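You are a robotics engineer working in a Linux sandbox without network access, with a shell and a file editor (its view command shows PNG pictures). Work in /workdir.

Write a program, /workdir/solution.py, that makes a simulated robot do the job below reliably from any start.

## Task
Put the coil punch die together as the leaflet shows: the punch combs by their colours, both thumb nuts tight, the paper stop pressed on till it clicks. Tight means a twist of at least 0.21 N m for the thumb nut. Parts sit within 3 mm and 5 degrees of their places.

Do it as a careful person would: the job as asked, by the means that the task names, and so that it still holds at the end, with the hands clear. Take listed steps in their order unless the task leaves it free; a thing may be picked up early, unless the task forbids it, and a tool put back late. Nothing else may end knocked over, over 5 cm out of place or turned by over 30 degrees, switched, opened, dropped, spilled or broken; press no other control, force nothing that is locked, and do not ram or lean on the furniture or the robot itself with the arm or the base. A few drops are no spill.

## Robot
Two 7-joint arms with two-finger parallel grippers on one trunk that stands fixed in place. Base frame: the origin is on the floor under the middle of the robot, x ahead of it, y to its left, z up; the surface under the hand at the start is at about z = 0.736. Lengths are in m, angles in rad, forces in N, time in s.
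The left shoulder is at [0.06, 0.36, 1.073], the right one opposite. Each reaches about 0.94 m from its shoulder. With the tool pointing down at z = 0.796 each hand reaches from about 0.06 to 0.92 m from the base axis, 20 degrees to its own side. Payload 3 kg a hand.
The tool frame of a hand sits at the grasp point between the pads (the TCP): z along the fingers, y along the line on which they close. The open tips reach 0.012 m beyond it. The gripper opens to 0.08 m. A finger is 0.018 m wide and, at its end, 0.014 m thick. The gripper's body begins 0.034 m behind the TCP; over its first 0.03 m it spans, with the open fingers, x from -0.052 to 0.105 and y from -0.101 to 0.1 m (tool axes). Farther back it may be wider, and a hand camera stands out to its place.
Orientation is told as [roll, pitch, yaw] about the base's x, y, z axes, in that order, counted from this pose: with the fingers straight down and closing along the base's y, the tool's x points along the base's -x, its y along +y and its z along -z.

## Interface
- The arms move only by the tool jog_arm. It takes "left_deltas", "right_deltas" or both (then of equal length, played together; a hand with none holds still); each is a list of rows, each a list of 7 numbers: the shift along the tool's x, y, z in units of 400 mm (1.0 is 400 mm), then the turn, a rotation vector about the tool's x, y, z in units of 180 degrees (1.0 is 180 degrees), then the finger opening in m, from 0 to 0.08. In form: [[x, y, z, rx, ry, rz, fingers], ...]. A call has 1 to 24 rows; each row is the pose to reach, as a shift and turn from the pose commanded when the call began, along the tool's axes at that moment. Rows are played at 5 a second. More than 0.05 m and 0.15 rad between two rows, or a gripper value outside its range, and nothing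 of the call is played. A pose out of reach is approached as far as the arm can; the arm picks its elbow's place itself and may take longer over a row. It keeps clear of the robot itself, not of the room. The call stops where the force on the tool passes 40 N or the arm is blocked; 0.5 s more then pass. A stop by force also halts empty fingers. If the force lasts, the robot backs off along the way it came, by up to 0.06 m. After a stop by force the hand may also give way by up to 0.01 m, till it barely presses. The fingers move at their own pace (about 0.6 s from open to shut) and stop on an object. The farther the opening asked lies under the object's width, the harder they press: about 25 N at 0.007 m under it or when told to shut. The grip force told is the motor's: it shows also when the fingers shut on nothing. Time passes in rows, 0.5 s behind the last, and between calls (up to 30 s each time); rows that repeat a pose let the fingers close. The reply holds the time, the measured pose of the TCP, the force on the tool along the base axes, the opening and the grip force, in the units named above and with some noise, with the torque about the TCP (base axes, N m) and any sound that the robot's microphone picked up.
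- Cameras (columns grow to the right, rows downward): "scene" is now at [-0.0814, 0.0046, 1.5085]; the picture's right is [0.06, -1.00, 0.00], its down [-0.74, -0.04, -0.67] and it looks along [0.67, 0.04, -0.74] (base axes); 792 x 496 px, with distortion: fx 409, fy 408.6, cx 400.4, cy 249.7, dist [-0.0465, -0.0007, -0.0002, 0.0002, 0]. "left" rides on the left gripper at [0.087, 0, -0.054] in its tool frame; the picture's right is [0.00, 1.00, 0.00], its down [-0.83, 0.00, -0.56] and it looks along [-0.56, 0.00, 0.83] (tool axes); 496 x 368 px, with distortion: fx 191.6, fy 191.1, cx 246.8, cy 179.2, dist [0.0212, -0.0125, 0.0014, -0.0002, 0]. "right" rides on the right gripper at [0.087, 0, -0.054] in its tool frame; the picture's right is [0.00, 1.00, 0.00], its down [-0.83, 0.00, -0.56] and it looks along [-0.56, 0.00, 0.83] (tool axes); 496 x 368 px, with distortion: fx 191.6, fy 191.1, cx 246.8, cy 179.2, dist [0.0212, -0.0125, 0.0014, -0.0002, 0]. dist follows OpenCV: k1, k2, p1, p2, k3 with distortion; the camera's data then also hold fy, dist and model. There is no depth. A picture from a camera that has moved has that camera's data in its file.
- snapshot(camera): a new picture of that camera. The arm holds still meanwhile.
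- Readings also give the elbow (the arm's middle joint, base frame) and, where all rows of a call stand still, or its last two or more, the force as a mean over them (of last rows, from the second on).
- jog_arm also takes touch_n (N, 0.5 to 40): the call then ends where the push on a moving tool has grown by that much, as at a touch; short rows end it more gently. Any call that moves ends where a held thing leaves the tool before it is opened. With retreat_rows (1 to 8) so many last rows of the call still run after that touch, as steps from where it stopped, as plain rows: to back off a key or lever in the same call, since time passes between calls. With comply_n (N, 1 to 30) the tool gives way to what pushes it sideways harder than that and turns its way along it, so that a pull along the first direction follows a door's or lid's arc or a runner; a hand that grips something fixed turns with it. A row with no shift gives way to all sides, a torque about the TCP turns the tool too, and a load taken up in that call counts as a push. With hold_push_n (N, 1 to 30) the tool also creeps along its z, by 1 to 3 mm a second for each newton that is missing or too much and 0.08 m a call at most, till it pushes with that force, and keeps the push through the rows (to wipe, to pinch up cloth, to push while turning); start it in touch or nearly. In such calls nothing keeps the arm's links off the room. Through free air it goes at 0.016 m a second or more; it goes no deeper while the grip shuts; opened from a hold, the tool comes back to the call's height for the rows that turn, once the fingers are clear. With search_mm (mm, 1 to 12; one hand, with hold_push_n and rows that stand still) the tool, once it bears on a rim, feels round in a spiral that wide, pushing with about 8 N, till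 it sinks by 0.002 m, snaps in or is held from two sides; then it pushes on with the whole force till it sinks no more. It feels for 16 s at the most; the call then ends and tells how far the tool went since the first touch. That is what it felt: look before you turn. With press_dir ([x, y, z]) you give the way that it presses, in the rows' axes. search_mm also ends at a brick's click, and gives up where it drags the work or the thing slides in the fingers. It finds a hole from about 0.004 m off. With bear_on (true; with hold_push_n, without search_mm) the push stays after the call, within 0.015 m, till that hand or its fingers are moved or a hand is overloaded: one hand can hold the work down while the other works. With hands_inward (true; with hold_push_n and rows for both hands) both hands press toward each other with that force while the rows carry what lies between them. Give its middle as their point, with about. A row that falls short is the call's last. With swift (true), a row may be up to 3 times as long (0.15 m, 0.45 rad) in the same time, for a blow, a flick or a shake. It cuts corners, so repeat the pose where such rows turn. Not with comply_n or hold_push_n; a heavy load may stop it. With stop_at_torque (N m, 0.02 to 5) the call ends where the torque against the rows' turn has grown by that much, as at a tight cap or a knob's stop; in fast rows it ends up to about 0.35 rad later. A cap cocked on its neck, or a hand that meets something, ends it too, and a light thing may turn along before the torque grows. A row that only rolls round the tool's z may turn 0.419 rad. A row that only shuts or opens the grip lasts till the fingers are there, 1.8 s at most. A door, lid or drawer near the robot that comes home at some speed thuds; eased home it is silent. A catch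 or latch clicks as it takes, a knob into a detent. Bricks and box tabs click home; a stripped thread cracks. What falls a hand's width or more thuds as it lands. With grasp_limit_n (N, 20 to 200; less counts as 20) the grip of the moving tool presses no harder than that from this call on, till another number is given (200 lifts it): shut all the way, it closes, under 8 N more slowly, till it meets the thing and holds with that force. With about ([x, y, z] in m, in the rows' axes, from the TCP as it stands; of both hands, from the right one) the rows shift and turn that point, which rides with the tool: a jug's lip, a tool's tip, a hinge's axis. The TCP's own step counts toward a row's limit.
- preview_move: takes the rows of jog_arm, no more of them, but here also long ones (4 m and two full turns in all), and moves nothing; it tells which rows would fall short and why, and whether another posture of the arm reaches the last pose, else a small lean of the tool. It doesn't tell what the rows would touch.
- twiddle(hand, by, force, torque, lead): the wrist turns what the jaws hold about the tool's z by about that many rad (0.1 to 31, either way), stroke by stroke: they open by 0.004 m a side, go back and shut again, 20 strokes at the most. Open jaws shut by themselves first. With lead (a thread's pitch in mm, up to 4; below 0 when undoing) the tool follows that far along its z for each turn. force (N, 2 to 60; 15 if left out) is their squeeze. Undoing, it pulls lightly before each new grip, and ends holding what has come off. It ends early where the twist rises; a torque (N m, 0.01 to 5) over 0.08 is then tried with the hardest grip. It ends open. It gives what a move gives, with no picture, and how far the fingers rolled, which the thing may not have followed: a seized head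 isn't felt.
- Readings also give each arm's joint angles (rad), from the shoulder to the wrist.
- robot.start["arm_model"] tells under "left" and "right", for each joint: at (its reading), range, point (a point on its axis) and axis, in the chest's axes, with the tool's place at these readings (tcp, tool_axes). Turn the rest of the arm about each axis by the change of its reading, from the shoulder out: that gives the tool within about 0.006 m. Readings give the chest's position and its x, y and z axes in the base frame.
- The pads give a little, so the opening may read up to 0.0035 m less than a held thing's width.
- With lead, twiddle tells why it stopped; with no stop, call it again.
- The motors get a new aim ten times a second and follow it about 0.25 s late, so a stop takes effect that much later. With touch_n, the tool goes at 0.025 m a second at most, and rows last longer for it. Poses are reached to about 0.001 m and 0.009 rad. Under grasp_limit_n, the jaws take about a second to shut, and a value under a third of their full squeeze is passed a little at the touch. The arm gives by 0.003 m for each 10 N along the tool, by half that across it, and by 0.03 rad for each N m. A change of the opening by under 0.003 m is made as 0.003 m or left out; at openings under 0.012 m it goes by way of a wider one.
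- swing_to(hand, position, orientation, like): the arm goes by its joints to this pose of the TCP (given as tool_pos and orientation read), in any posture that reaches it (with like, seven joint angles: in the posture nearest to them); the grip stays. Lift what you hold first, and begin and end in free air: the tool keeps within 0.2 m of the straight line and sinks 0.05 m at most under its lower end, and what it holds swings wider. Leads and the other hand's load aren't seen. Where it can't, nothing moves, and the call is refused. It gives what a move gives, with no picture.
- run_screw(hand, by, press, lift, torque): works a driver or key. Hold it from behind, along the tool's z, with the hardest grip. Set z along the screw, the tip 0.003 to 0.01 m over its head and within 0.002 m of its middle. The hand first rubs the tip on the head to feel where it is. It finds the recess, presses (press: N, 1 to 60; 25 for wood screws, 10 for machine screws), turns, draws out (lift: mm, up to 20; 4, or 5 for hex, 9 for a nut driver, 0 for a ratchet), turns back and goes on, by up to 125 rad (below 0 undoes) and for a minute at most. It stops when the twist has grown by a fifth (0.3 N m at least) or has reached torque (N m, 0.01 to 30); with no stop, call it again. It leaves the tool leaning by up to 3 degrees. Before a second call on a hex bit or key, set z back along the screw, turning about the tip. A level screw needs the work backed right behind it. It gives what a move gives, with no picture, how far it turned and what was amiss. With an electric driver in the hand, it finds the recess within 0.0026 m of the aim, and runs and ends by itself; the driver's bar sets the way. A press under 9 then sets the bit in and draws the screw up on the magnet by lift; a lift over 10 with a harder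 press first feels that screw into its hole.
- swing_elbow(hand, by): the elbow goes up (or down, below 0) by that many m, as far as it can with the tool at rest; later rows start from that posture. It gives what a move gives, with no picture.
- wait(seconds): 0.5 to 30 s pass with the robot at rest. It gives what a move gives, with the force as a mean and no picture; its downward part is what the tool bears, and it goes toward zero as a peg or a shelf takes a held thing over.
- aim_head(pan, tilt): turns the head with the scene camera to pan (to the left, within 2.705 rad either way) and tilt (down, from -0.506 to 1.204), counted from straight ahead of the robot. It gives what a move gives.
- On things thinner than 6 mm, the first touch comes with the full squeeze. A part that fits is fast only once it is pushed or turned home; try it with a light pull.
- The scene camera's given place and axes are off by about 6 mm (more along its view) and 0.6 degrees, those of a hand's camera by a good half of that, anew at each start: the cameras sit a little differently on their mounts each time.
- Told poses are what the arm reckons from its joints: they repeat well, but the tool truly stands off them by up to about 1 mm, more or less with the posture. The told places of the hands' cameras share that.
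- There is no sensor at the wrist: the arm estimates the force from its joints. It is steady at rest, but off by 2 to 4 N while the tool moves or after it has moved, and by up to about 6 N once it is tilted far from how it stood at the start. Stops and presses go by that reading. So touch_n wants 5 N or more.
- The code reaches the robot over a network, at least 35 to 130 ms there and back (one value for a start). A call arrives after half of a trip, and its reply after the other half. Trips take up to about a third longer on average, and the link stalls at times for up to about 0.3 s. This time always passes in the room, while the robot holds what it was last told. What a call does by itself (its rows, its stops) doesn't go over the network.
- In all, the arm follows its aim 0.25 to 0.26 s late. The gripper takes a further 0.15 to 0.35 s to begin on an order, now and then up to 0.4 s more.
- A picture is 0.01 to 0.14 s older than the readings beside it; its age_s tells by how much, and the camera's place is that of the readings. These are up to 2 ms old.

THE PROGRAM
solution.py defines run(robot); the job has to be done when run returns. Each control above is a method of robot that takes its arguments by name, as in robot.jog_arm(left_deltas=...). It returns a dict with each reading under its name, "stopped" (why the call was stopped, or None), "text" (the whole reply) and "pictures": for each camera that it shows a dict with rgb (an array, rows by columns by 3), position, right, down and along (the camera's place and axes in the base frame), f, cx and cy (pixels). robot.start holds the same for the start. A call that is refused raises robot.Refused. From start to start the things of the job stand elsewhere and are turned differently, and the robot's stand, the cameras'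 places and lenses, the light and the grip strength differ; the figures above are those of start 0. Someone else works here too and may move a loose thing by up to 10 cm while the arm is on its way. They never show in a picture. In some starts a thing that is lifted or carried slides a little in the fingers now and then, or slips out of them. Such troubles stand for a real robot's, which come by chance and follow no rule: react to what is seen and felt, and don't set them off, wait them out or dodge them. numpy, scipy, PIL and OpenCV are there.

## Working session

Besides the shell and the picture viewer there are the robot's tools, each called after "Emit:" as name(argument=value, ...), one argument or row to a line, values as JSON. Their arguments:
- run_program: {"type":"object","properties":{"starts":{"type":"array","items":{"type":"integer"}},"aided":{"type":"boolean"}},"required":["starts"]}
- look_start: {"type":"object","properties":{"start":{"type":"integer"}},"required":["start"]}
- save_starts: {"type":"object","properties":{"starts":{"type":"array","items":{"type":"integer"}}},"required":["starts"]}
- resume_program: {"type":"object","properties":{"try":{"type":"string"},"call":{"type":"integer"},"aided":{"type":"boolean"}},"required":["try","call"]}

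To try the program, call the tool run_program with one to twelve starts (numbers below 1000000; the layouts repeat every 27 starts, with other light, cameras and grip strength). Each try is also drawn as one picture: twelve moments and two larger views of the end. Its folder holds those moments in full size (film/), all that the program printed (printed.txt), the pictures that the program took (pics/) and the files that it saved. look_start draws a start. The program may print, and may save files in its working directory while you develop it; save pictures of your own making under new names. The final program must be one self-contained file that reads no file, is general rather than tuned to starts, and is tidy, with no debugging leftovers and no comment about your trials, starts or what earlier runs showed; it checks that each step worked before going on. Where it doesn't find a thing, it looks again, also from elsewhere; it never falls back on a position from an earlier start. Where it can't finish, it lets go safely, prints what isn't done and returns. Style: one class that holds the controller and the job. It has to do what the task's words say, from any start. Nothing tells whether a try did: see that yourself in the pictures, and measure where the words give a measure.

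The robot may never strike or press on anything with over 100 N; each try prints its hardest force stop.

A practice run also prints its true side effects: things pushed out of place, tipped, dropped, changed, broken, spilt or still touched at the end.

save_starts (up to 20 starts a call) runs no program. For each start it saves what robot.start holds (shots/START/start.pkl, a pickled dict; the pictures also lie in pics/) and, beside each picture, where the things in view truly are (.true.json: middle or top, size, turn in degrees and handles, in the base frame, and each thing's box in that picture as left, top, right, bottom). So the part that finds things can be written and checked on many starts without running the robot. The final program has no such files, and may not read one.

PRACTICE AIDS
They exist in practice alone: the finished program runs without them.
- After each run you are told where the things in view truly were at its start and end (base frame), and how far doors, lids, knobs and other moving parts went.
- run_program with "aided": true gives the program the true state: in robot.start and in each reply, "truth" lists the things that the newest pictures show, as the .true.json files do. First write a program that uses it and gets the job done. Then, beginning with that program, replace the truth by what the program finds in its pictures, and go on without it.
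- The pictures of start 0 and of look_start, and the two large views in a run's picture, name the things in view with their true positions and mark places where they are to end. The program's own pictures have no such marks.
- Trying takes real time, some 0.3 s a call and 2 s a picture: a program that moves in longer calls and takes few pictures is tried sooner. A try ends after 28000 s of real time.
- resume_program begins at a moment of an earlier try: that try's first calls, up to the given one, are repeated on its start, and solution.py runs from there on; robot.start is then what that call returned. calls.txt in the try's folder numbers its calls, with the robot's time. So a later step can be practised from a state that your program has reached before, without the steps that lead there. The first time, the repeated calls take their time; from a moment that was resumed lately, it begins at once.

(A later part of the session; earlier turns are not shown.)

```bash
cd /workdir && ./sm 030 20; for s in 114 108 110; do echo == $s; ./lg 030_start$s | grep -E "bear|heard" | cut -c1-150; done
```

```text
== 030_start104 plans 17
 271 448 74 SETBACK the part has slipped out of the jaws
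 272 449 74 HUNT comb [0.65 -0.202 0.853]
 733 1466 116 END []
== 030_start107 plans 19
 87 178 96 SETBACK no hand can take hold of the part
 491 758 138 SETBACK the jaws did not close on the part
 850 1616 186 END []
== 030_start108 plans 18
 365 587 85 SLIDE comb 0 [-0.01 0.023 0.] 1.5662735371928092
 852 1693 143 END []
== 030_start110 plans 26
 374 605 102 SETBACK the part has slipped out of the jaws
 375 606 102 HUNT comb [0.592 -0.092 0.871]
 517 818 123 SETBACK the part cannot be put there as it is held
 547 861 126 SETBACK the part has slipped out of the jaws
 548 862 126 HUNT comb [0.59 -0.091 0.784]
 775 1216 171 SETBACK the part has slipped out of the jaws
 776 1216 171 HUNT comb [0.79 -0.073 0.799]
 880 1376 217 SLIDE comb 0 [-0.009 0.023 0.] 3.445710600438046
1255 2276 249 END []
== 030_start114 plans 21
 86 154 95 DRAG [-0.103 -0.038 0.] [0.68 -0.058 0.748]
 121 243 110 DRAG [-0.03 0. 0.] [0.686 -0.045 0.748]
 410 702 144 SETBACK the part has slipped out of the jaws
 411 703 144 HUNT comb [0.85 -0.146 0.866]
 828 1298 225 SLIDE plate 0 [-0.005 0.145 0.] 3.3903616082511796
 897 1408 267 SLIDE plate 0 [-0.002 0.025 0.] 3.3747490968287406
 944 1490 318 SLIDE plate 0 [-0.001 0.015 0.] 3.907434972893186
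 977 1555 348 SLIDE plate 0 [-0.115 -0.008 0.] 6.497499426224826
1047 1666 350 SETBACK the part has slipped out of the jaws
1048 1667 350 HUNT plate [0.889 0.411 0.795]
1296 2402 369 END []
== 030_start125 plans 19
 253 409 102 SLIDE plate 0 [-0.008 -0.013 0.] 1.5196864831974843
 295 475 104 SETBACK the fingers met something
 774 1550 160 SETBACK the part is not where it was
 786 1566 163 HUNT stop [0.448 -0.233 0.751]
 868 1687 167 END []
== 030_start130 plans 23
 97 188 86 HUNT comb [0.676 -0.128 0.74]
 125 226 90 SETBACK no hand can take hold of the part
 660 1207 147 SETBACK the part is not where it was
 688 1244 151 SETBACK the part has slipped out of the jaws
 689 1245 151 HUNT nut [0.649 0.065 0.853]
 779 1382 170 SETBACK the part has slipped out of the jaws
 780 1383 170 HUNT nut [0.57 0.102 0.847]
 859 1499 187 SETBACK the part has slipped out of the jaws
 860 1500 187 HUNT nut [0.516 0.08 0.787]
 991 1892 201 SETBACK the part is not where it was
1058 1985 205 END []
== 030_start132 plans 18
 164 283 86 SETBACK the part is not where it was
 784 1531 156 END []
== 114
 208 413 126 <jog_arm>  [-0.0013, 0.0001, -0.0002] /  it sank and bears again, or is held from two sides (M)
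 358 635 140 <jog_arm>  [-0.0013, -0.0004, -0.0231] /  it sank and bears again, or is held from two sides (M)
 618 1002 176 <jog_arm>  [-0.0008, -0.0013, -0.0139] /  it sank and bears again, or is held from two sides (M)
 853 1354 225 bear [6.4 -1.8 19.2] [5.1 0.4 16.6] [0.939 0.314 0.778]
 856 1357 225 bear [7.2 -1.6 23.] [5. 0.1 18.] [0.938 0.332 0.779]
 859 1361 225 bear [6.9 -2.4 22.6] [5.2 0.3 18.9] [0.938 0.35 0.778]
 862 1364 225 bear [6.8 -1.7 26.] [5.2 0.5 19.7] [0.937 0.368 0.778]
 863 1366 225 bear [7.5 -0.6 24.5] [5.1 0.5 19.8] [0.937 0.387 0.778]
 865 1369 225 bear [4.1 0.9 23.2] [4.6 2.5 20.4] [0.936 0.407 0.778]
 876 1379 225 bear [-7.6 -2.5 22.9] [6.8 0.6 29.] [0.937 0.417 0.775]
 880 1383 225 bear [-7.3 -4.4 23.1] [7.7 0.8 31.2] [0.938 0.435 0.775]
 916 1459 267 bear [-7.7 1.4 23.1] [1.2 -0. 16.5] [0.934 0.369 0.775]
 929 1470 267 bear [-7.7 0.7 22.8] [3.1 0.3 32.5] [0.936 0.37 0.775]
 963 1538 318 bear [-8.5 -1.2 23.1] [1.3 -0.1 16.7] [0.938 0.385 0.775]
 998 1608 348 bear [-8. -1.5 23.1] [2.1 0.7 16.1] [0.934 0.467 0.775]
1008 1616 348 bear [-10.1 0.8 23.7] [4.3 0.8 28.9] [0.936 0.467 0.775]
1014 1621 348 bear [4.5 0.6 23.5] [6.5 0.4 33.1] [0.92 0.465 0.775]
1017 1625 348 bear [6.2 -0.5 23.9] [8.4 0.6 34.] [0.902 0.464 0.775]
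1018 1627 348 bear [11.3 -1.9 25.] [9.6 -0.5 33.9] [0.884 0.462 0.775]
1019 1629 348 bear [11.9 -2.1 26.7] [10. -0.2 34.] [0.866 0.461 0.775]
1103 1746 352 <jog_arm>  [-0.0013, 0.0001, -0.011] /  it sank and bears again, or is held from two sides (M)
1133 1789 357 <jog_arm>  [-0.0005, -0.0004, -0.0078] /  it sank and bears again, or is held from two sides (M)
1181 2044 361 <jog_arm>  [-0.0014, -0.0006, -0.0087] /  it sank and bears again, or is held from two sides (M)
1258 2352 368 bear [-3.8 0. 8.9] [0.4 -0.7 4.7] [0.622 -0.079 0.818]
== 108
 382 618 85 bear [-3. 2.3 5.7] [0.7 -0.1 4.8] [0.63 -0.154 0.773]
 383 620 85 bear [0.8 -3.2 5.6] [0.9 -1.1 4.7] [0.625 -0.144 0.773]
 688 1080 135 <jog_arm>  [-0.0008, -0.0003, -0.008] /  it sank and bears again, or is held from two sides (M)
 813 1642 142 bear [-2.7 1.6 7.8] [-0.1 -0.5 4.5] [0.565 -0.05 0.805]
== 110
 373 604 102 <swing_to> heard: thud / stopped (left hand): the held thing left the tool (M)
 893 1418 217 bear [0. -0.2 5.9] [0.5 -0.2 4.1] [0.856 0.001 0.778]
 897 1422 217 bear [-0.6 -1.2 5.6] [0.8 -0.3 5.5] [0.852 0.012 0.778]
1091 1705 239 <jog_arm>  [-0.0008, -0.0006, -0.008] /  it sank and bears again, or is held from two sides (M)
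1221 2226 245 bear [0.2 0.6 3.4] [0.8 -0.7 3.6] [0.761 0.243 0.807]
```

View /workdir/runs/030_start114/film.png

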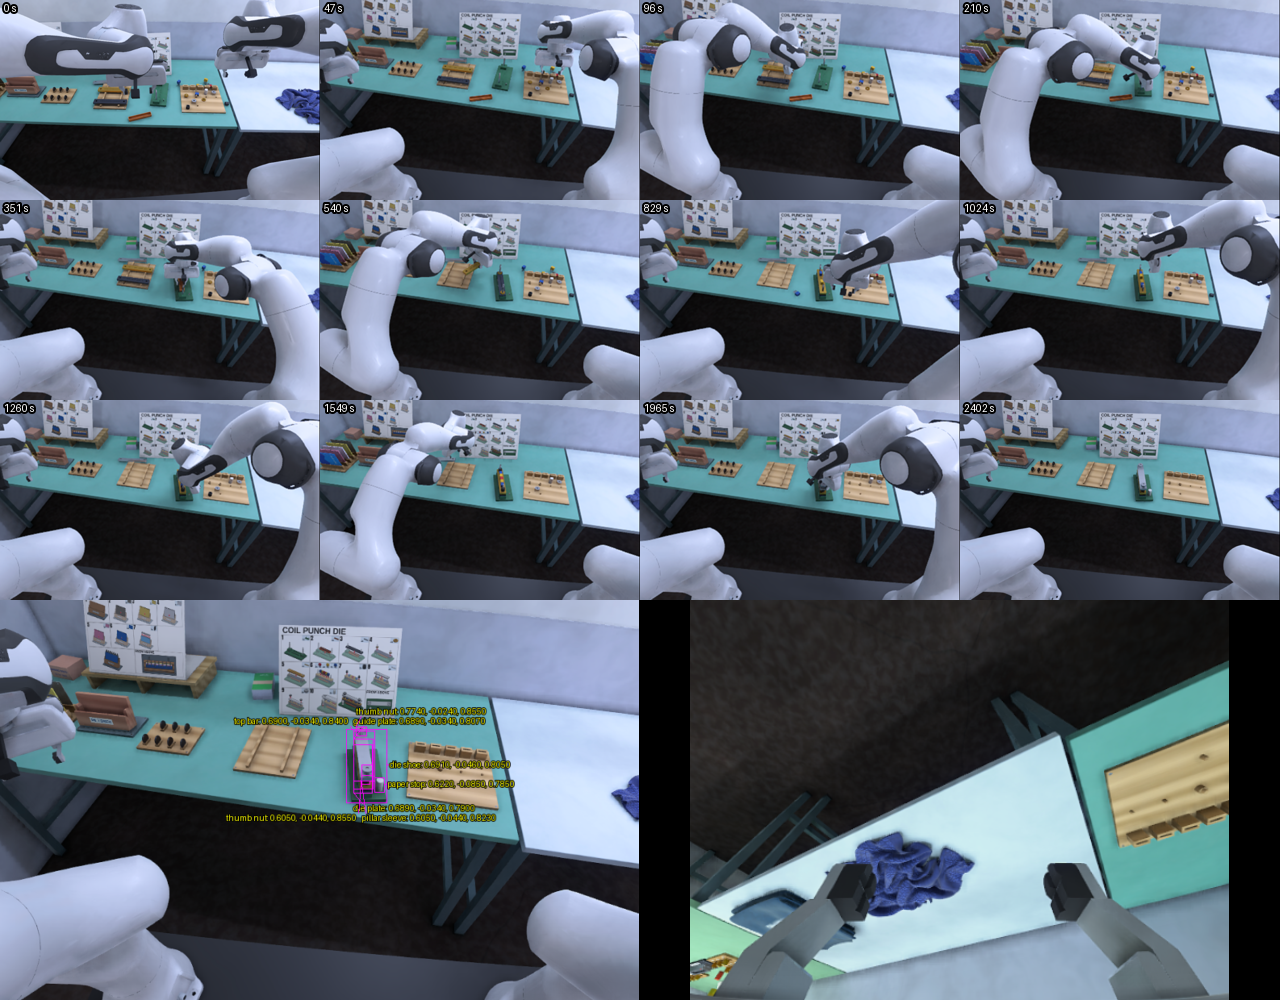

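```bash
cd /workdir && ./lg 030_start110 | awk '$1>=355 && $1<=560' | grep -v "route\|REFUSED" | cut -c1-150; echo; ./lg 030_start110 | awk '$1>=755 && $1<=880' | grep -v "route" | cut -c1-150
```

```text
 355 574 99 found comb yellow v62-64 [0.591 -0.094 0.009] 0.69
 356 576 101 PLAN comb yellow left > seat c2.4/2.4 w24 lean -12>80 drop 0
 363 590 101 pick v65 [-0.2 0.3 -0.1] [0.7 2.3 0.9] 0.66 106.00
 366 596 101 down [0.2 -0.1 -0.1] F-0 w47.9 
 372 602 101 load v67 [0.3 0. -0.6] [0.1 2.7 -0.] r0.83 0.39 0.27 0.83 0.48
 373 604 102 <swing_to> heard: thud / stopped (left hand): the held thing left the tool (M)
 374 605 102 SETBACK the part has slipped out of the jaws
 375 606 102 HUNT comb [0.592 -0.092 0.871]
 392 629 103 found comb yellow v68-71 [0.714 -0.105 0.023] 0.56
 401 642 108 found comb yellow v72-74 [0.714 -0.105 0.023] 0.52
 401 642 108 found comb yellow v72-74 [0.714 -0.105 0.023] 0.52
 402 648 110 PLAN comb yellow left > seat c2.4/2.4 w16 lean -31>60 drop 7
 409 662 110 pick v75 [0.1 0. -0.2] [-0.9 -0.7 0.1] 0.66 70.00
 412 668 110 down [0.2 0.1 0.2] F2 w39.6 
 418 674 110 load v77 [0.4 0. -0.4] [0. 0.8 -0.] r0.54 -0.01 -0.05 0.54 0.39
 425 683 111 load v78 [0.1 0. -0.1] [-0. 0.3 0.] r0.42 -0.05 -0.09 0.42 0.48
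 425 683 111 die v78 [0.1 0. -0.] [-0. 0. 0.] r0.79 216.25 0.79 0.80
 427 687 111 down [0.2 0.2 0.1] F2 w15.5 
 428 690 111 down [0.1 0.3 -0.1] F1 w15.5 
 433 695 111 seat v79 [0.2 0.4 3.9] [-0.4 0.1 0.4] r0.74
 449 717 111 found shoe green v80-83 [0.74 0.168 -0.001] 0.52
 459 729 112 seat v84 [-0.2 -0.1 -0.3] [0.1 0.6 -0.1] r0.70
 460 730 121 PLAN comb yellow right > spot [0.59 -0.09] z0 c4.2/8.4 w43 lean -11>-10 drop 0
 467 750 121 pick v87 [-0.3 0.2 0.] [0.7 -0.3 -0.1] 0.59 152.00
 470 755 121 down [0.5 0.1 0.3] F1 w46.9 
 476 760 121 load v89 [0.2 0.4 0.1] [0.3 1.2 -0.2] r0.62 0.10 0.15 0.62 0.63
 483 769 121 load v90 [-0.1 -0. -0.] [0. -0.7 -0.] r0.64 0.06 0.02 0.64 0.54
 485 773 121 down [0.1 -0. 5.7] F1 w42.2 STOP
 500 792 122 found comb yellow v91-93 [0.59 -0.095 0.009] 0.69
 501 793 123 PLAN comb yellow left > seat c2.5/2.5 w24 lean -12>80 drop 0
 508 807 123 pick v94 [-0.2 0.6 -0.3] [1. 2.1 1.2] 0.69 106.00
 511 813 123 down [-0.3 -0. 0.3] F0 w47.5 
 517 818 123 load v96 [0.3 -0. -0.9] [0. 3. -0.] r0.83 0.75 0.07 0.83 0.18
 517 818 123 SETBACK the part cannot be put there as it is held
 519 825 124 down [0.1 0.4 20.8] F1 w23.4 STOP
 534 843 124 found comb yellow v97-99 [0.591 -0.096 0.008] 0.67
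 535 844 126 PLAN comb yellow left > seat c2.6/2.6 w24 lean 40>-50 drop 0
 539 850 126 pick v100 [0.4 -0. -0.3] [-0.2 0.8 -0.2] 0.54 138.00
 542 855 126 down [0.5 0.2 0.2] F1 w39.3 
 546 860 126 <jog_arm>  the held thing left the tool (M)
 547 861 126 SETBACK the part has slipped out of the jaws
 548 862 126 HUNT comb [0.59 -0.091 0.784]

 755 1172 156 seat v137 [0.7 0.6 -0.6] [0.5 0.5 -0.5] r0.58
 756 1174 171 PLAN comb blue right > spot [0.59 -0.09] z0 c5.1/10.3 w22 lean 30>30 drop 0
 763 1200 171 pick v140 [0.4 -0.1 -0.2] [0.8 0.4 -0.8] 0.57 142.00
 766 1205 171 down [-0.1 -0. 0.5] F1 w45.5 
 772 1210 171 load v142 [-0.4 -0.4 -1.1] [-0. 0.7 -0.1] r0.39 0.02 0.02 0.39 0.27
 774 1214 171 <swing_to> stopped (right hand): the held thing left the tool (M)
 775 1216 171 SETBACK the part has slipped out of the jaws
 776 1216 171 HUNT comb [0.79 -0.073 0.799]
 791 1237 175 found comb blue v143-146 [0.776 -0.063 0.02] 0.45
 802 1253 179 found comb blue v147-149 [0.776 -0.063 0.02] 0.47
 802 1253 179 found comb blue v147-149 [0.776 -0.063 0.02] 0.48
 803 1258 188 PLAN comb blue left > spot [0.59 -0.09] z0 c2.0/6.3 w16 lean -40>50 drop 0
 811 1281 188 pick v150 [-0.5 -0.1 0.1] [-1.2 -0.6 0.7] 0.67 118.00
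 814 1287 188 down [-0.3 0. -0.2] F1 w39.9 
 820 1292 188 load v152 [0.2 0.9 -0.2] [0.3 -0.2 -0.3] r0.60 0.36 0.39 0.60 0.62
 829 1303 189 load v153 [0.1 -0.3 0.2] [-0.1 -0.6 0.] r0.47 0.18 0.25 0.47 0.47
 831 1307 189 down [-0.2 -0. 6.3] F2 w15.5 STOP
 846 1326 190 found comb blue v154-156 [0.59 -0.094 0.013] 0.58
 846 1326 190 found comb blue v154-156 [0.59 -0.094 0.013] 0.58
 847 1328 191 PLAN comb blue right > seat c2.8/2.8 w16 lean 31>-60 drop 12
 855 1342 192 pick v157 [-0.6 0.1 -0.2] [-0.5 0.3 -1.6] 0.64 130.00
 858 1348 192 down [0.4 -0. -0.2] F1 w39.6 
 864 1353 192 load v159 [-0. -0.4 -0.] [0.1 -0.5 -0.2] r0.51 0.08 0.01 0.51 0.60
 871 1363 192 load v160 [0.1 0.3 -0.1] [-0. -0. 0.1] r0.63 0.15 0.18 0.63 0.39
 871 1363 192 die v160 [0.1 -0.1 -0.] [-0. 0. -0.1] r0.53 125.75 0.53 0.54
 873 1368 192 down [0.2 -0.4 0.2] F-1 w15.5 
 874 1369 192 down [0.2 0.2 0.4] F-1 w15.5 
 879 1374 192 seat v161 [0.3 0.1 0.] [-0.5 -0.1 0.1] r0.53
 880 1376 217 SLIDE comb 0 [-0.009 0.023 0.] 3.445710600438046
```

```bash
cd /workdir && ./lg 030_start130 | awk '($1>=650 && $1<=900) || ($1<=135)' | grep -v "route\|REFUSED" | cut -c1-150; echo; ./lg 030_start107 | awk '($1>=80 && $1<=110)||($1>=475 && $1<=520)' | grep -v "route" | cut -c1-150
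```

```text
 7 10 1 found shoe green v1-1 [0.739 0.159 0.001] 0.54
 40 54 2 shoe [-0.004 0. -0.004] 0.5039037863082358 0.6920370119431313
 40 54 3 found leaflet white v1-7 [0.909 0.203 -0.] 0.80
 95 137 10 found leaflet white v1-19 [0.907 0.203 0.001] 0.78
 95 137 15 found plate slate v1-19 [0.574 0.436 0.028] 0.59
 95 137 16 found plate gold v1-19 [0.484 0.473 0.007] 0.78
 95 137 18 found plate steel v1-19 [0.792 0.482 0.015] 0.71
 95 137 23 found pan orange v1-19 [0.55 0.12 0.012] 0.59
 95 137 26 found comb blue v1-19 [0.786 -0.085 0.018] 0.63 [0.72 -0.017 0.019] 0.59
 95 137 33 found comb yellow v1-19 [0.761 -0.123 0.049] 0.74
 95 137 46 found comb red v1-19 [0.847 -0.27 0.036] 0.51
 95 137 47 found sleeve black v1-19 [0.837 0.114 0.011] 0.78 [0.51 0.227 0.011] 0.67
 95 137 49 found ring gold v1-19 [0.675 -0.032 0.023] 0.72 [0.637 -0.135 0.013] 0.72
 95 137 63 found stop white v1-19 [0.756 -0.31 0.011] 0.53
 95 137 66 found nut steel v1-19 [0.617 -0.078 0.02] 0.74 [0.618 -0.211 0.02] 0.65
 97 188 86 HUNT comb [0.676 -0.128 0.74]
 114 212 87 found comb yellow v20-23 [0.817 -0.191 0.034] 0.61
 124 225 88 found comb yellow v24-26 [0.816 -0.191 0.034] 0.65
 124 225 88 found comb yellow v24-26 [0.816 -0.191 0.034] 0.65
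 125 226 90 SETBACK no hand can take hold of the part
 652 1193 145 seat v109 [0.2 -1. 0.6] [1. -0.1 0.] r0.63
 653 1194 147 PLAN nut steel left > seat c0.7/0.7 w28 lean 0>-0 drop 0
 660 1207 147 pick v110 [0. 0.4 -0.] [-0.2 0. 0.] 0.06 82.75
 660 1207 147 SETBACK the part is not where it was
 672 1220 148 found nut steel v111-113 [0.572 -0.069 0.02] 0.63
 672 1220 148 found nut steel v111-113 [0.572 -0.069 0.02] 0.63
 673 1222 150 PLAN nut steel left > seat c0.7/0.7 w28 lean -1>-0 drop 0
 677 1230 151 pick v114 [-0.1 -0.1 -0.1] [0.1 0.6 0.] 0.73 82.75
 680 1235 151 down [0.3 -0.1 0.1] F1 w51.9 
 686 1240 151 load v116 [0.3 0.1 -0.1] [-0. 0.6 0.] r0.75 0.09 0.09 0.75 0.75
 687 1242 151 <swing_to> stopped (left hand): the held thing left the tool (M)
 688 1244 151 SETBACK the part has slipped out of the jaws
 689 1245 151 HUNT nut [0.649 0.065 0.853]
 708 1270 155 found nut steel v117-120 [0.831 0.014 0.013] 0.39
 718 1284 159 found nut steel v121-123 [0.829 0.015 0.016] 0.54
 718 1284 159 found nut steel v121-123 [0.829 0.015 0.016] 0.54
 719 1289 165 PLAN nut steel left > spot [0.53 0.09] z0 c2.2/5.6 w28 lean 21>20 drop 0
 727 1309 165 pick v124 [-0.6 -0.7 0.3] [1.3 -0.5 -0.4] 0.47 95.25
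 730 1317 165 down [-0.1 0.1 -0.2] F1 w51.9 
 736 1323 166 load v126 [0. 0.3 -0.1] [-0. -1. 0.] r0.74 0.10 0.09 0.74 0.74
 744 1334 166 load v127 [0.2 -0. 0.2] [0. -0.1 -0.] r0.67 0.15 0.14 0.67 0.66
 746 1338 166 down [-0.2 0.3 7.1] F2 w29.0 STOP
 762 1358 167 found nut steel v128-130 [0.536 0.079 0.016] 0.55
 762 1358 167 found nut steel v128-130 [0.536 0.079 0.016] 0.55
 763 1360 169 PLAN nut steel left > seat c1.2/1.2 w28 lean 49>-40 drop 0
 767 1366 169 pick v131 [0.2 0.2 0.1] [-0.6 -0.6 -0.4] 0.47 61.75
 770 1371 169 down [0.1 -0.3 -0.] F-0 w51.9 
 776 1377 170 load v133 [0.4 -0. -0.1] [0. 1.3 -0.] r0.59 0.31 0.36 0.59 0.60
 778 1380 170 <swing_to> stopped (left hand): the held thing left the tool (M)
 779 1382 170 SETBACK the part has slipped out of the jaws
 780 1383 170 HUNT nut [0.57 0.102 0.847]
 795 1402 171 found nut steel v134-137 [0.515 0.034 0.009] 0.60
 806 1415 172 found nut steel v138-140 [0.515 0.034 0.01] 0.60
 806 1415 172 found nut steel v138-140 [0.515 0.034 0.01] 0.60
 807 1417 181 PLAN nut steel right > spot [0.53 0.09] z-0 c1.5/6.6 w28 lean -28>48 drop 0
 814 1437 182 pick v141 [0.5 0.2 0.6] [0.9 1.7 -0.] 0.59 106.00
 817 1442 182 down [0.2 0. 0.] F1 w51.7 
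 823 1448 182 load v143 [0.7 0.1 -0.3] [0. -1.6 -0.] r0.66 0.20 0.31 0.66 0.74
 829 1455 182 load v144 [0.2 -0. 0.5] [-0. 0.4 0.] r0.31 -0.06 -0.23 0.31 0.44
 831 1458 182 down [-0.5 0.4 7.4] F0 w29.1 STOP
 846 1477 185 found nut steel v145-147 [0.521 0.075 0.015] 0.52
 846 1477 185 found nut steel v145-147 [0.521 0.075 0.015] 0.52
 847 1481 187 PLAN nut steel right > seat c1.3/1.3 w28 lean 39>-50 drop 0
 851 1488 187 pick v148 [0.3 -0.1 0.3] [0.9 -1.1 0.3] 0.51 109.50
 854 1493 187 down [0. 0.2 -0.3] F1 w51.9 
 858 1497 187 <jog_arm>  the held thing left the tool (M)
 859 1499 187 SETBACK the part has slipped out of the jaws
 860 1500 187 HUNT nut [0.516 0.08 0.787]
 875 1519 190 found nut steel v150-153 [0.523 0.077 0.016] 0.51
 885 1535 194 found nut steel v154-156 [0.523 0.077 0.016] 0.51
 885 1535 194 found nut steel v154-156 [0.523 0.077 0.016] 0.51
 886 1540 196 PLAN nut steel left > seat c1.3/1.3 w28 lean -20>70 drop 0
 893 1552 196 pick v157 [-0.5 -0.5 0.5] [0.6 -0.9 -0.1] 0.66 81.75
 896 1557 196 down [0. -0.7 0.3] F1 w51.9 

 85 127 9 found leaflet white v1-19 [0.824 0.052 0.001] 0.69
 85 127 20 found plate slate v1-19 [0.54 0.322 0.028] 0.50 [1.039 -0.221 0.011] 0.34
 85 127 21 found plate gold v1-19 [0.608 0.319 0.029] 0.62
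 85 127 23 found plate steel v1-19 [0.727 0.41 0.017] 0.79
 85 127 25 found pan orange v1-19 [0.477 0.164 0.009] 0.75
 85 127 28 found comb blue v1-19 [0.679 -0.175 0.049] 0.58 [0.757 -0.152 0.032] 0.56
 85 127 38 found comb yellow v1-19 [0.721 -0.261 0.015] 0.56 [0.768 -0.25 0.033] 0.45 [0.787 -0.255 0.026] 0.22
 85 127 47 found comb red v1-19 [0.73 -0.325 0.036] 0.49
 85 127 49 found sleeve black v1-19 [0.479 -0.057 0.011] 0.78 [0.764 -0.205 0.011] 0.71
 85 127 56 found ring gold v1-19 [0.532 -0.171 0.013] 0.77 [0.511 -0.219 0.021] 0.61
 85 127 72 found stop white v1-19 [0.533 -0.402 0.011] 0.52
 85 127 74 found nut steel v1-19 [0.646 -0.29 0.02] 0.70 [0.549 -0.305 0.02] 0.69
 87 178 96 SETBACK no hand can take hold of the part
 98 193 97 found pan orange v20-22 [0.477 0.165 0.01] 0.63
 98 193 97 found pan orange v20-22 [0.477 0.165 0.01] 0.63
 99 195 97 PLAN pan orange left > seat c1.9/1.9 w26 lean 21>20 drop 0
 106 206 97 pick v23 [-0.1 1. -0.2] [0.2 -0. -0.1] 0.72 155.50
 109 212 97 down [-0.3 0.3 0.2] F2 w49.9 
 475 727 129 down [0.5 -0.6 0.5] F2 w16.1 
 480 733 129 seat v96 [0.7 -0.5 0.7] [-0.1 0.7 0.1] r0.79
 481 734 138 PLAN comb yellow right > spot [0.46 0.15] z0 c2.6/7.0 w24 lean 25>-10 drop 0
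 486 749 138 pick v97 [0. 0.2 0.1] [-0.7 1.4 -0.7] 0.67 148.00
 489 755 138 down [-0.2 0.4 0.9] F0 w30.9 STOP
 491 758 138 SETBACK the jaws did not close on the part
 504 775 144 found comb yellow v98-100 [0.724 -0.255 0.013] 0.52
 504 775 144 found comb yellow v98-100 [0.724 -0.255 0.013] 0.52
 505 782 154 PLAN comb yellow right > spot [0.46 0.15] z0 c1.8/6.3 w16 lean 9>10 drop 0
 511 803 154 pick v101 [-0.5 -0. -0.2] [-0.7 2.1 1.] 0.77 104.00
 514 809 154 down [-0.1 0. 0.] F0 w31.2 
 520 814 154 load v103 [0. -0.1 -0.4] [-0. -1.9 0.1] r0.57 0.26 0.28 0.57 0.40
```

```bash
cd /workdir && grep -l -i crack runs/*/log.txt; for d in runs/030*; do echo $d; ./lg $d | grep twiddle | cut -c1-210; done | head -50; head -c 600 runs/030_start104/calls.txt; ls runs/030_start104 | grep -v "^v\|^n\|^state"
```

```text
runs/030_start104
 577 935 106 <twiddle> fingers rolled: 14.992 / strokes: 6
 579 998 106 <twiddle> fingers rolled: 14.992 / strokes: 6
 581 1046 106 <twiddle> fingers rolled: 7.749 / strokes: 5 / stopped: the twist at the wrist rose to the torque asked for
 629 1179 110 <twiddle> fingers rolled: 14.992 / strokes: 6
 631 1243 110 <twiddle> fingers rolled: 14.992 / strokes: 6
 633 1307 110 <twiddle> fingers rolled: 9.966 / strokes: 7
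 635 1324 110 <twiddle> fingers rolled: 1.1 / strokes: 3 / stopped: the twist at the wrist rose to the torque asked for
runs/030_start107
 723 1163 180 <twiddle> fingers rolled: 14.992 / strokes: 6
 725 1224 180 <twiddle> fingers rolled: 14.992 / strokes: 6
 727 1270 180 <twiddle> fingers rolled: 7.924 / strokes: 6 / stopped: the twist at the wrist rose to the torque asked for
 775 1394 183 <twiddle> fingers rolled: 14.992 / strokes: 6
 777 1454 183 <twiddle> fingers rolled: 14.992 / strokes: 6
 779 1499 183 <twiddle> fingers rolled: 8.011 / strokes: 5 / stopped: the twist at the wrist rose to the torque asked for
runs/030_start108
 697 1146 135 <twiddle> fingers rolled: 14.992 / strokes: 6
 699 1212 135 <twiddle> fingers rolled: 14.992 / strokes: 6
 701 1268 135 <twiddle> fingers rolled: 10.001 / strokes: 6
 703 1316 136 <twiddle> fingers rolled: 4.102 / strokes: 6 / stopped: the twist at the wrist rose to the torque asked for
 744 1429 139 <twiddle> fingers rolled: 14.992 / strokes: 6
 746 1493 139 <twiddle> fingers rolled: 14.992 / strokes: 6
 748 1542 139 <twiddle> fingers rolled: 8.029 / strokes: 6 / stopped: the twist at the wrist rose to the torque asked for
runs/030_start110
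1104 1783 239 <twiddle> fingers rolled: 14.992 / strokes: 6
1106 1847 239 <twiddle> fingers rolled: 14.992 / strokes: 6
1108 1897 239 <twiddle> fingers rolled: 7.959 / strokes: 5 / stopped: the twist at the wrist rose to the torque asked for
1151 2012 243 <twiddle> fingers rolled: 14.992 / strokes: 6
1153 2074 243 <twiddle> fingers rolled: 14.992 / strokes: 6
1155 2123 243 <twiddle> fingers rolled: 7.976 / strokes: 5 / stopped: the twist at the wrist rose to the torque asked for
runs/030_start114
1142 1857 358 <twiddle> fingers rolled: 14.992 / strokes: 6
1144 1922 358 <twiddle> fingers rolled: 14.992 / strokes: 6
1146 1965 358 <twiddle> fingers rolled: 10.001 / strokes: 4
1148 1992 358 <twiddle> fingers rolled: 1.187 / strokes: 3 / stopped: the twist at the wrist rose to the torque asked for
1190 2111 361 <twiddle> fingers rolled: 14.992 / strokes: 6
1192 2176 361 <twiddle> fingers rolled: 14.992 / strokes: 6
1194 2242 361 <twiddle> fingers rolled: 10.001 / strokes: 7
1196 2256 361 <twiddle> fingers rolled: 0.035 / strokes: 2 / stopped: the twist at the wrist rose to the torque asked for
runs/030_start125
 695 1103 150 <twiddle> fingers rolled: 14.992 / strokes: 6
 697 1168 150 <twiddle> fingers rolled: 14.992 / strokes: 6
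 699 1218 150 <twiddle> fingers rolled: 8.482 / strokes: 5 / stopped: the twist at the wrist rose to the torque asked for
 741 1332 154 <twiddle> fingers rolled: 14.992 / strokes: 6
 743 1396 154 <twiddle> fingers rolled: 14.992 / strokes: 6
 745 1440 154 <twiddle> fingers rolled: 10.001 / strokes: 4
 747 1507 154 <twiddle> fingers rolled: 7.906 / strokes: 8 / stopped: the twist at the wrist rose to the torque asked for
runs/030_start130
 637 1033 144 <twiddle> fingers rolled: 14.992 / strokes: 6
 639 1095 144 <twiddle> fingers rolled: 14.992 / strokes: 6
1 2.8 s swing_to
2 4.4 s swing_to
3 6.5 s swing_to
4 7.8 s swing_to
5 8.9 s aim_head
6 10.0 s wait
7 10.1 s snapshot
8 12.9 s swing_to
9 14.7 s swing_to
10 15.7 s wait
11 15.8 s snapshot
12 18.2 s swing_to
13 19.3 s wait
14 19.3 s snapshot
15 20.3 s swing_to
16 23.2 s swing_to
17 26.0 s swing_to
18 26.9 s swing_to
19 28.0 s wait
20 28.1 s snapshot
21 31.2 s swing_to
22 33.0 s swing_to
23 35.5 s swing_to
24 37.6 s swing_to
25 38.7 s wait
26 38.8 s snapshot
27 41.1 s swing_to
28 42.2 s wait
29 42.3 s snapshot
30 43.3 s swing_to
31 46.2 s swing_to
32 49.1 s swing_to
33 50.0 s swing_to
34 51.1 s wcalls.txt
film
film.png
log.txt
pics
printed.txt
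solution.py
```

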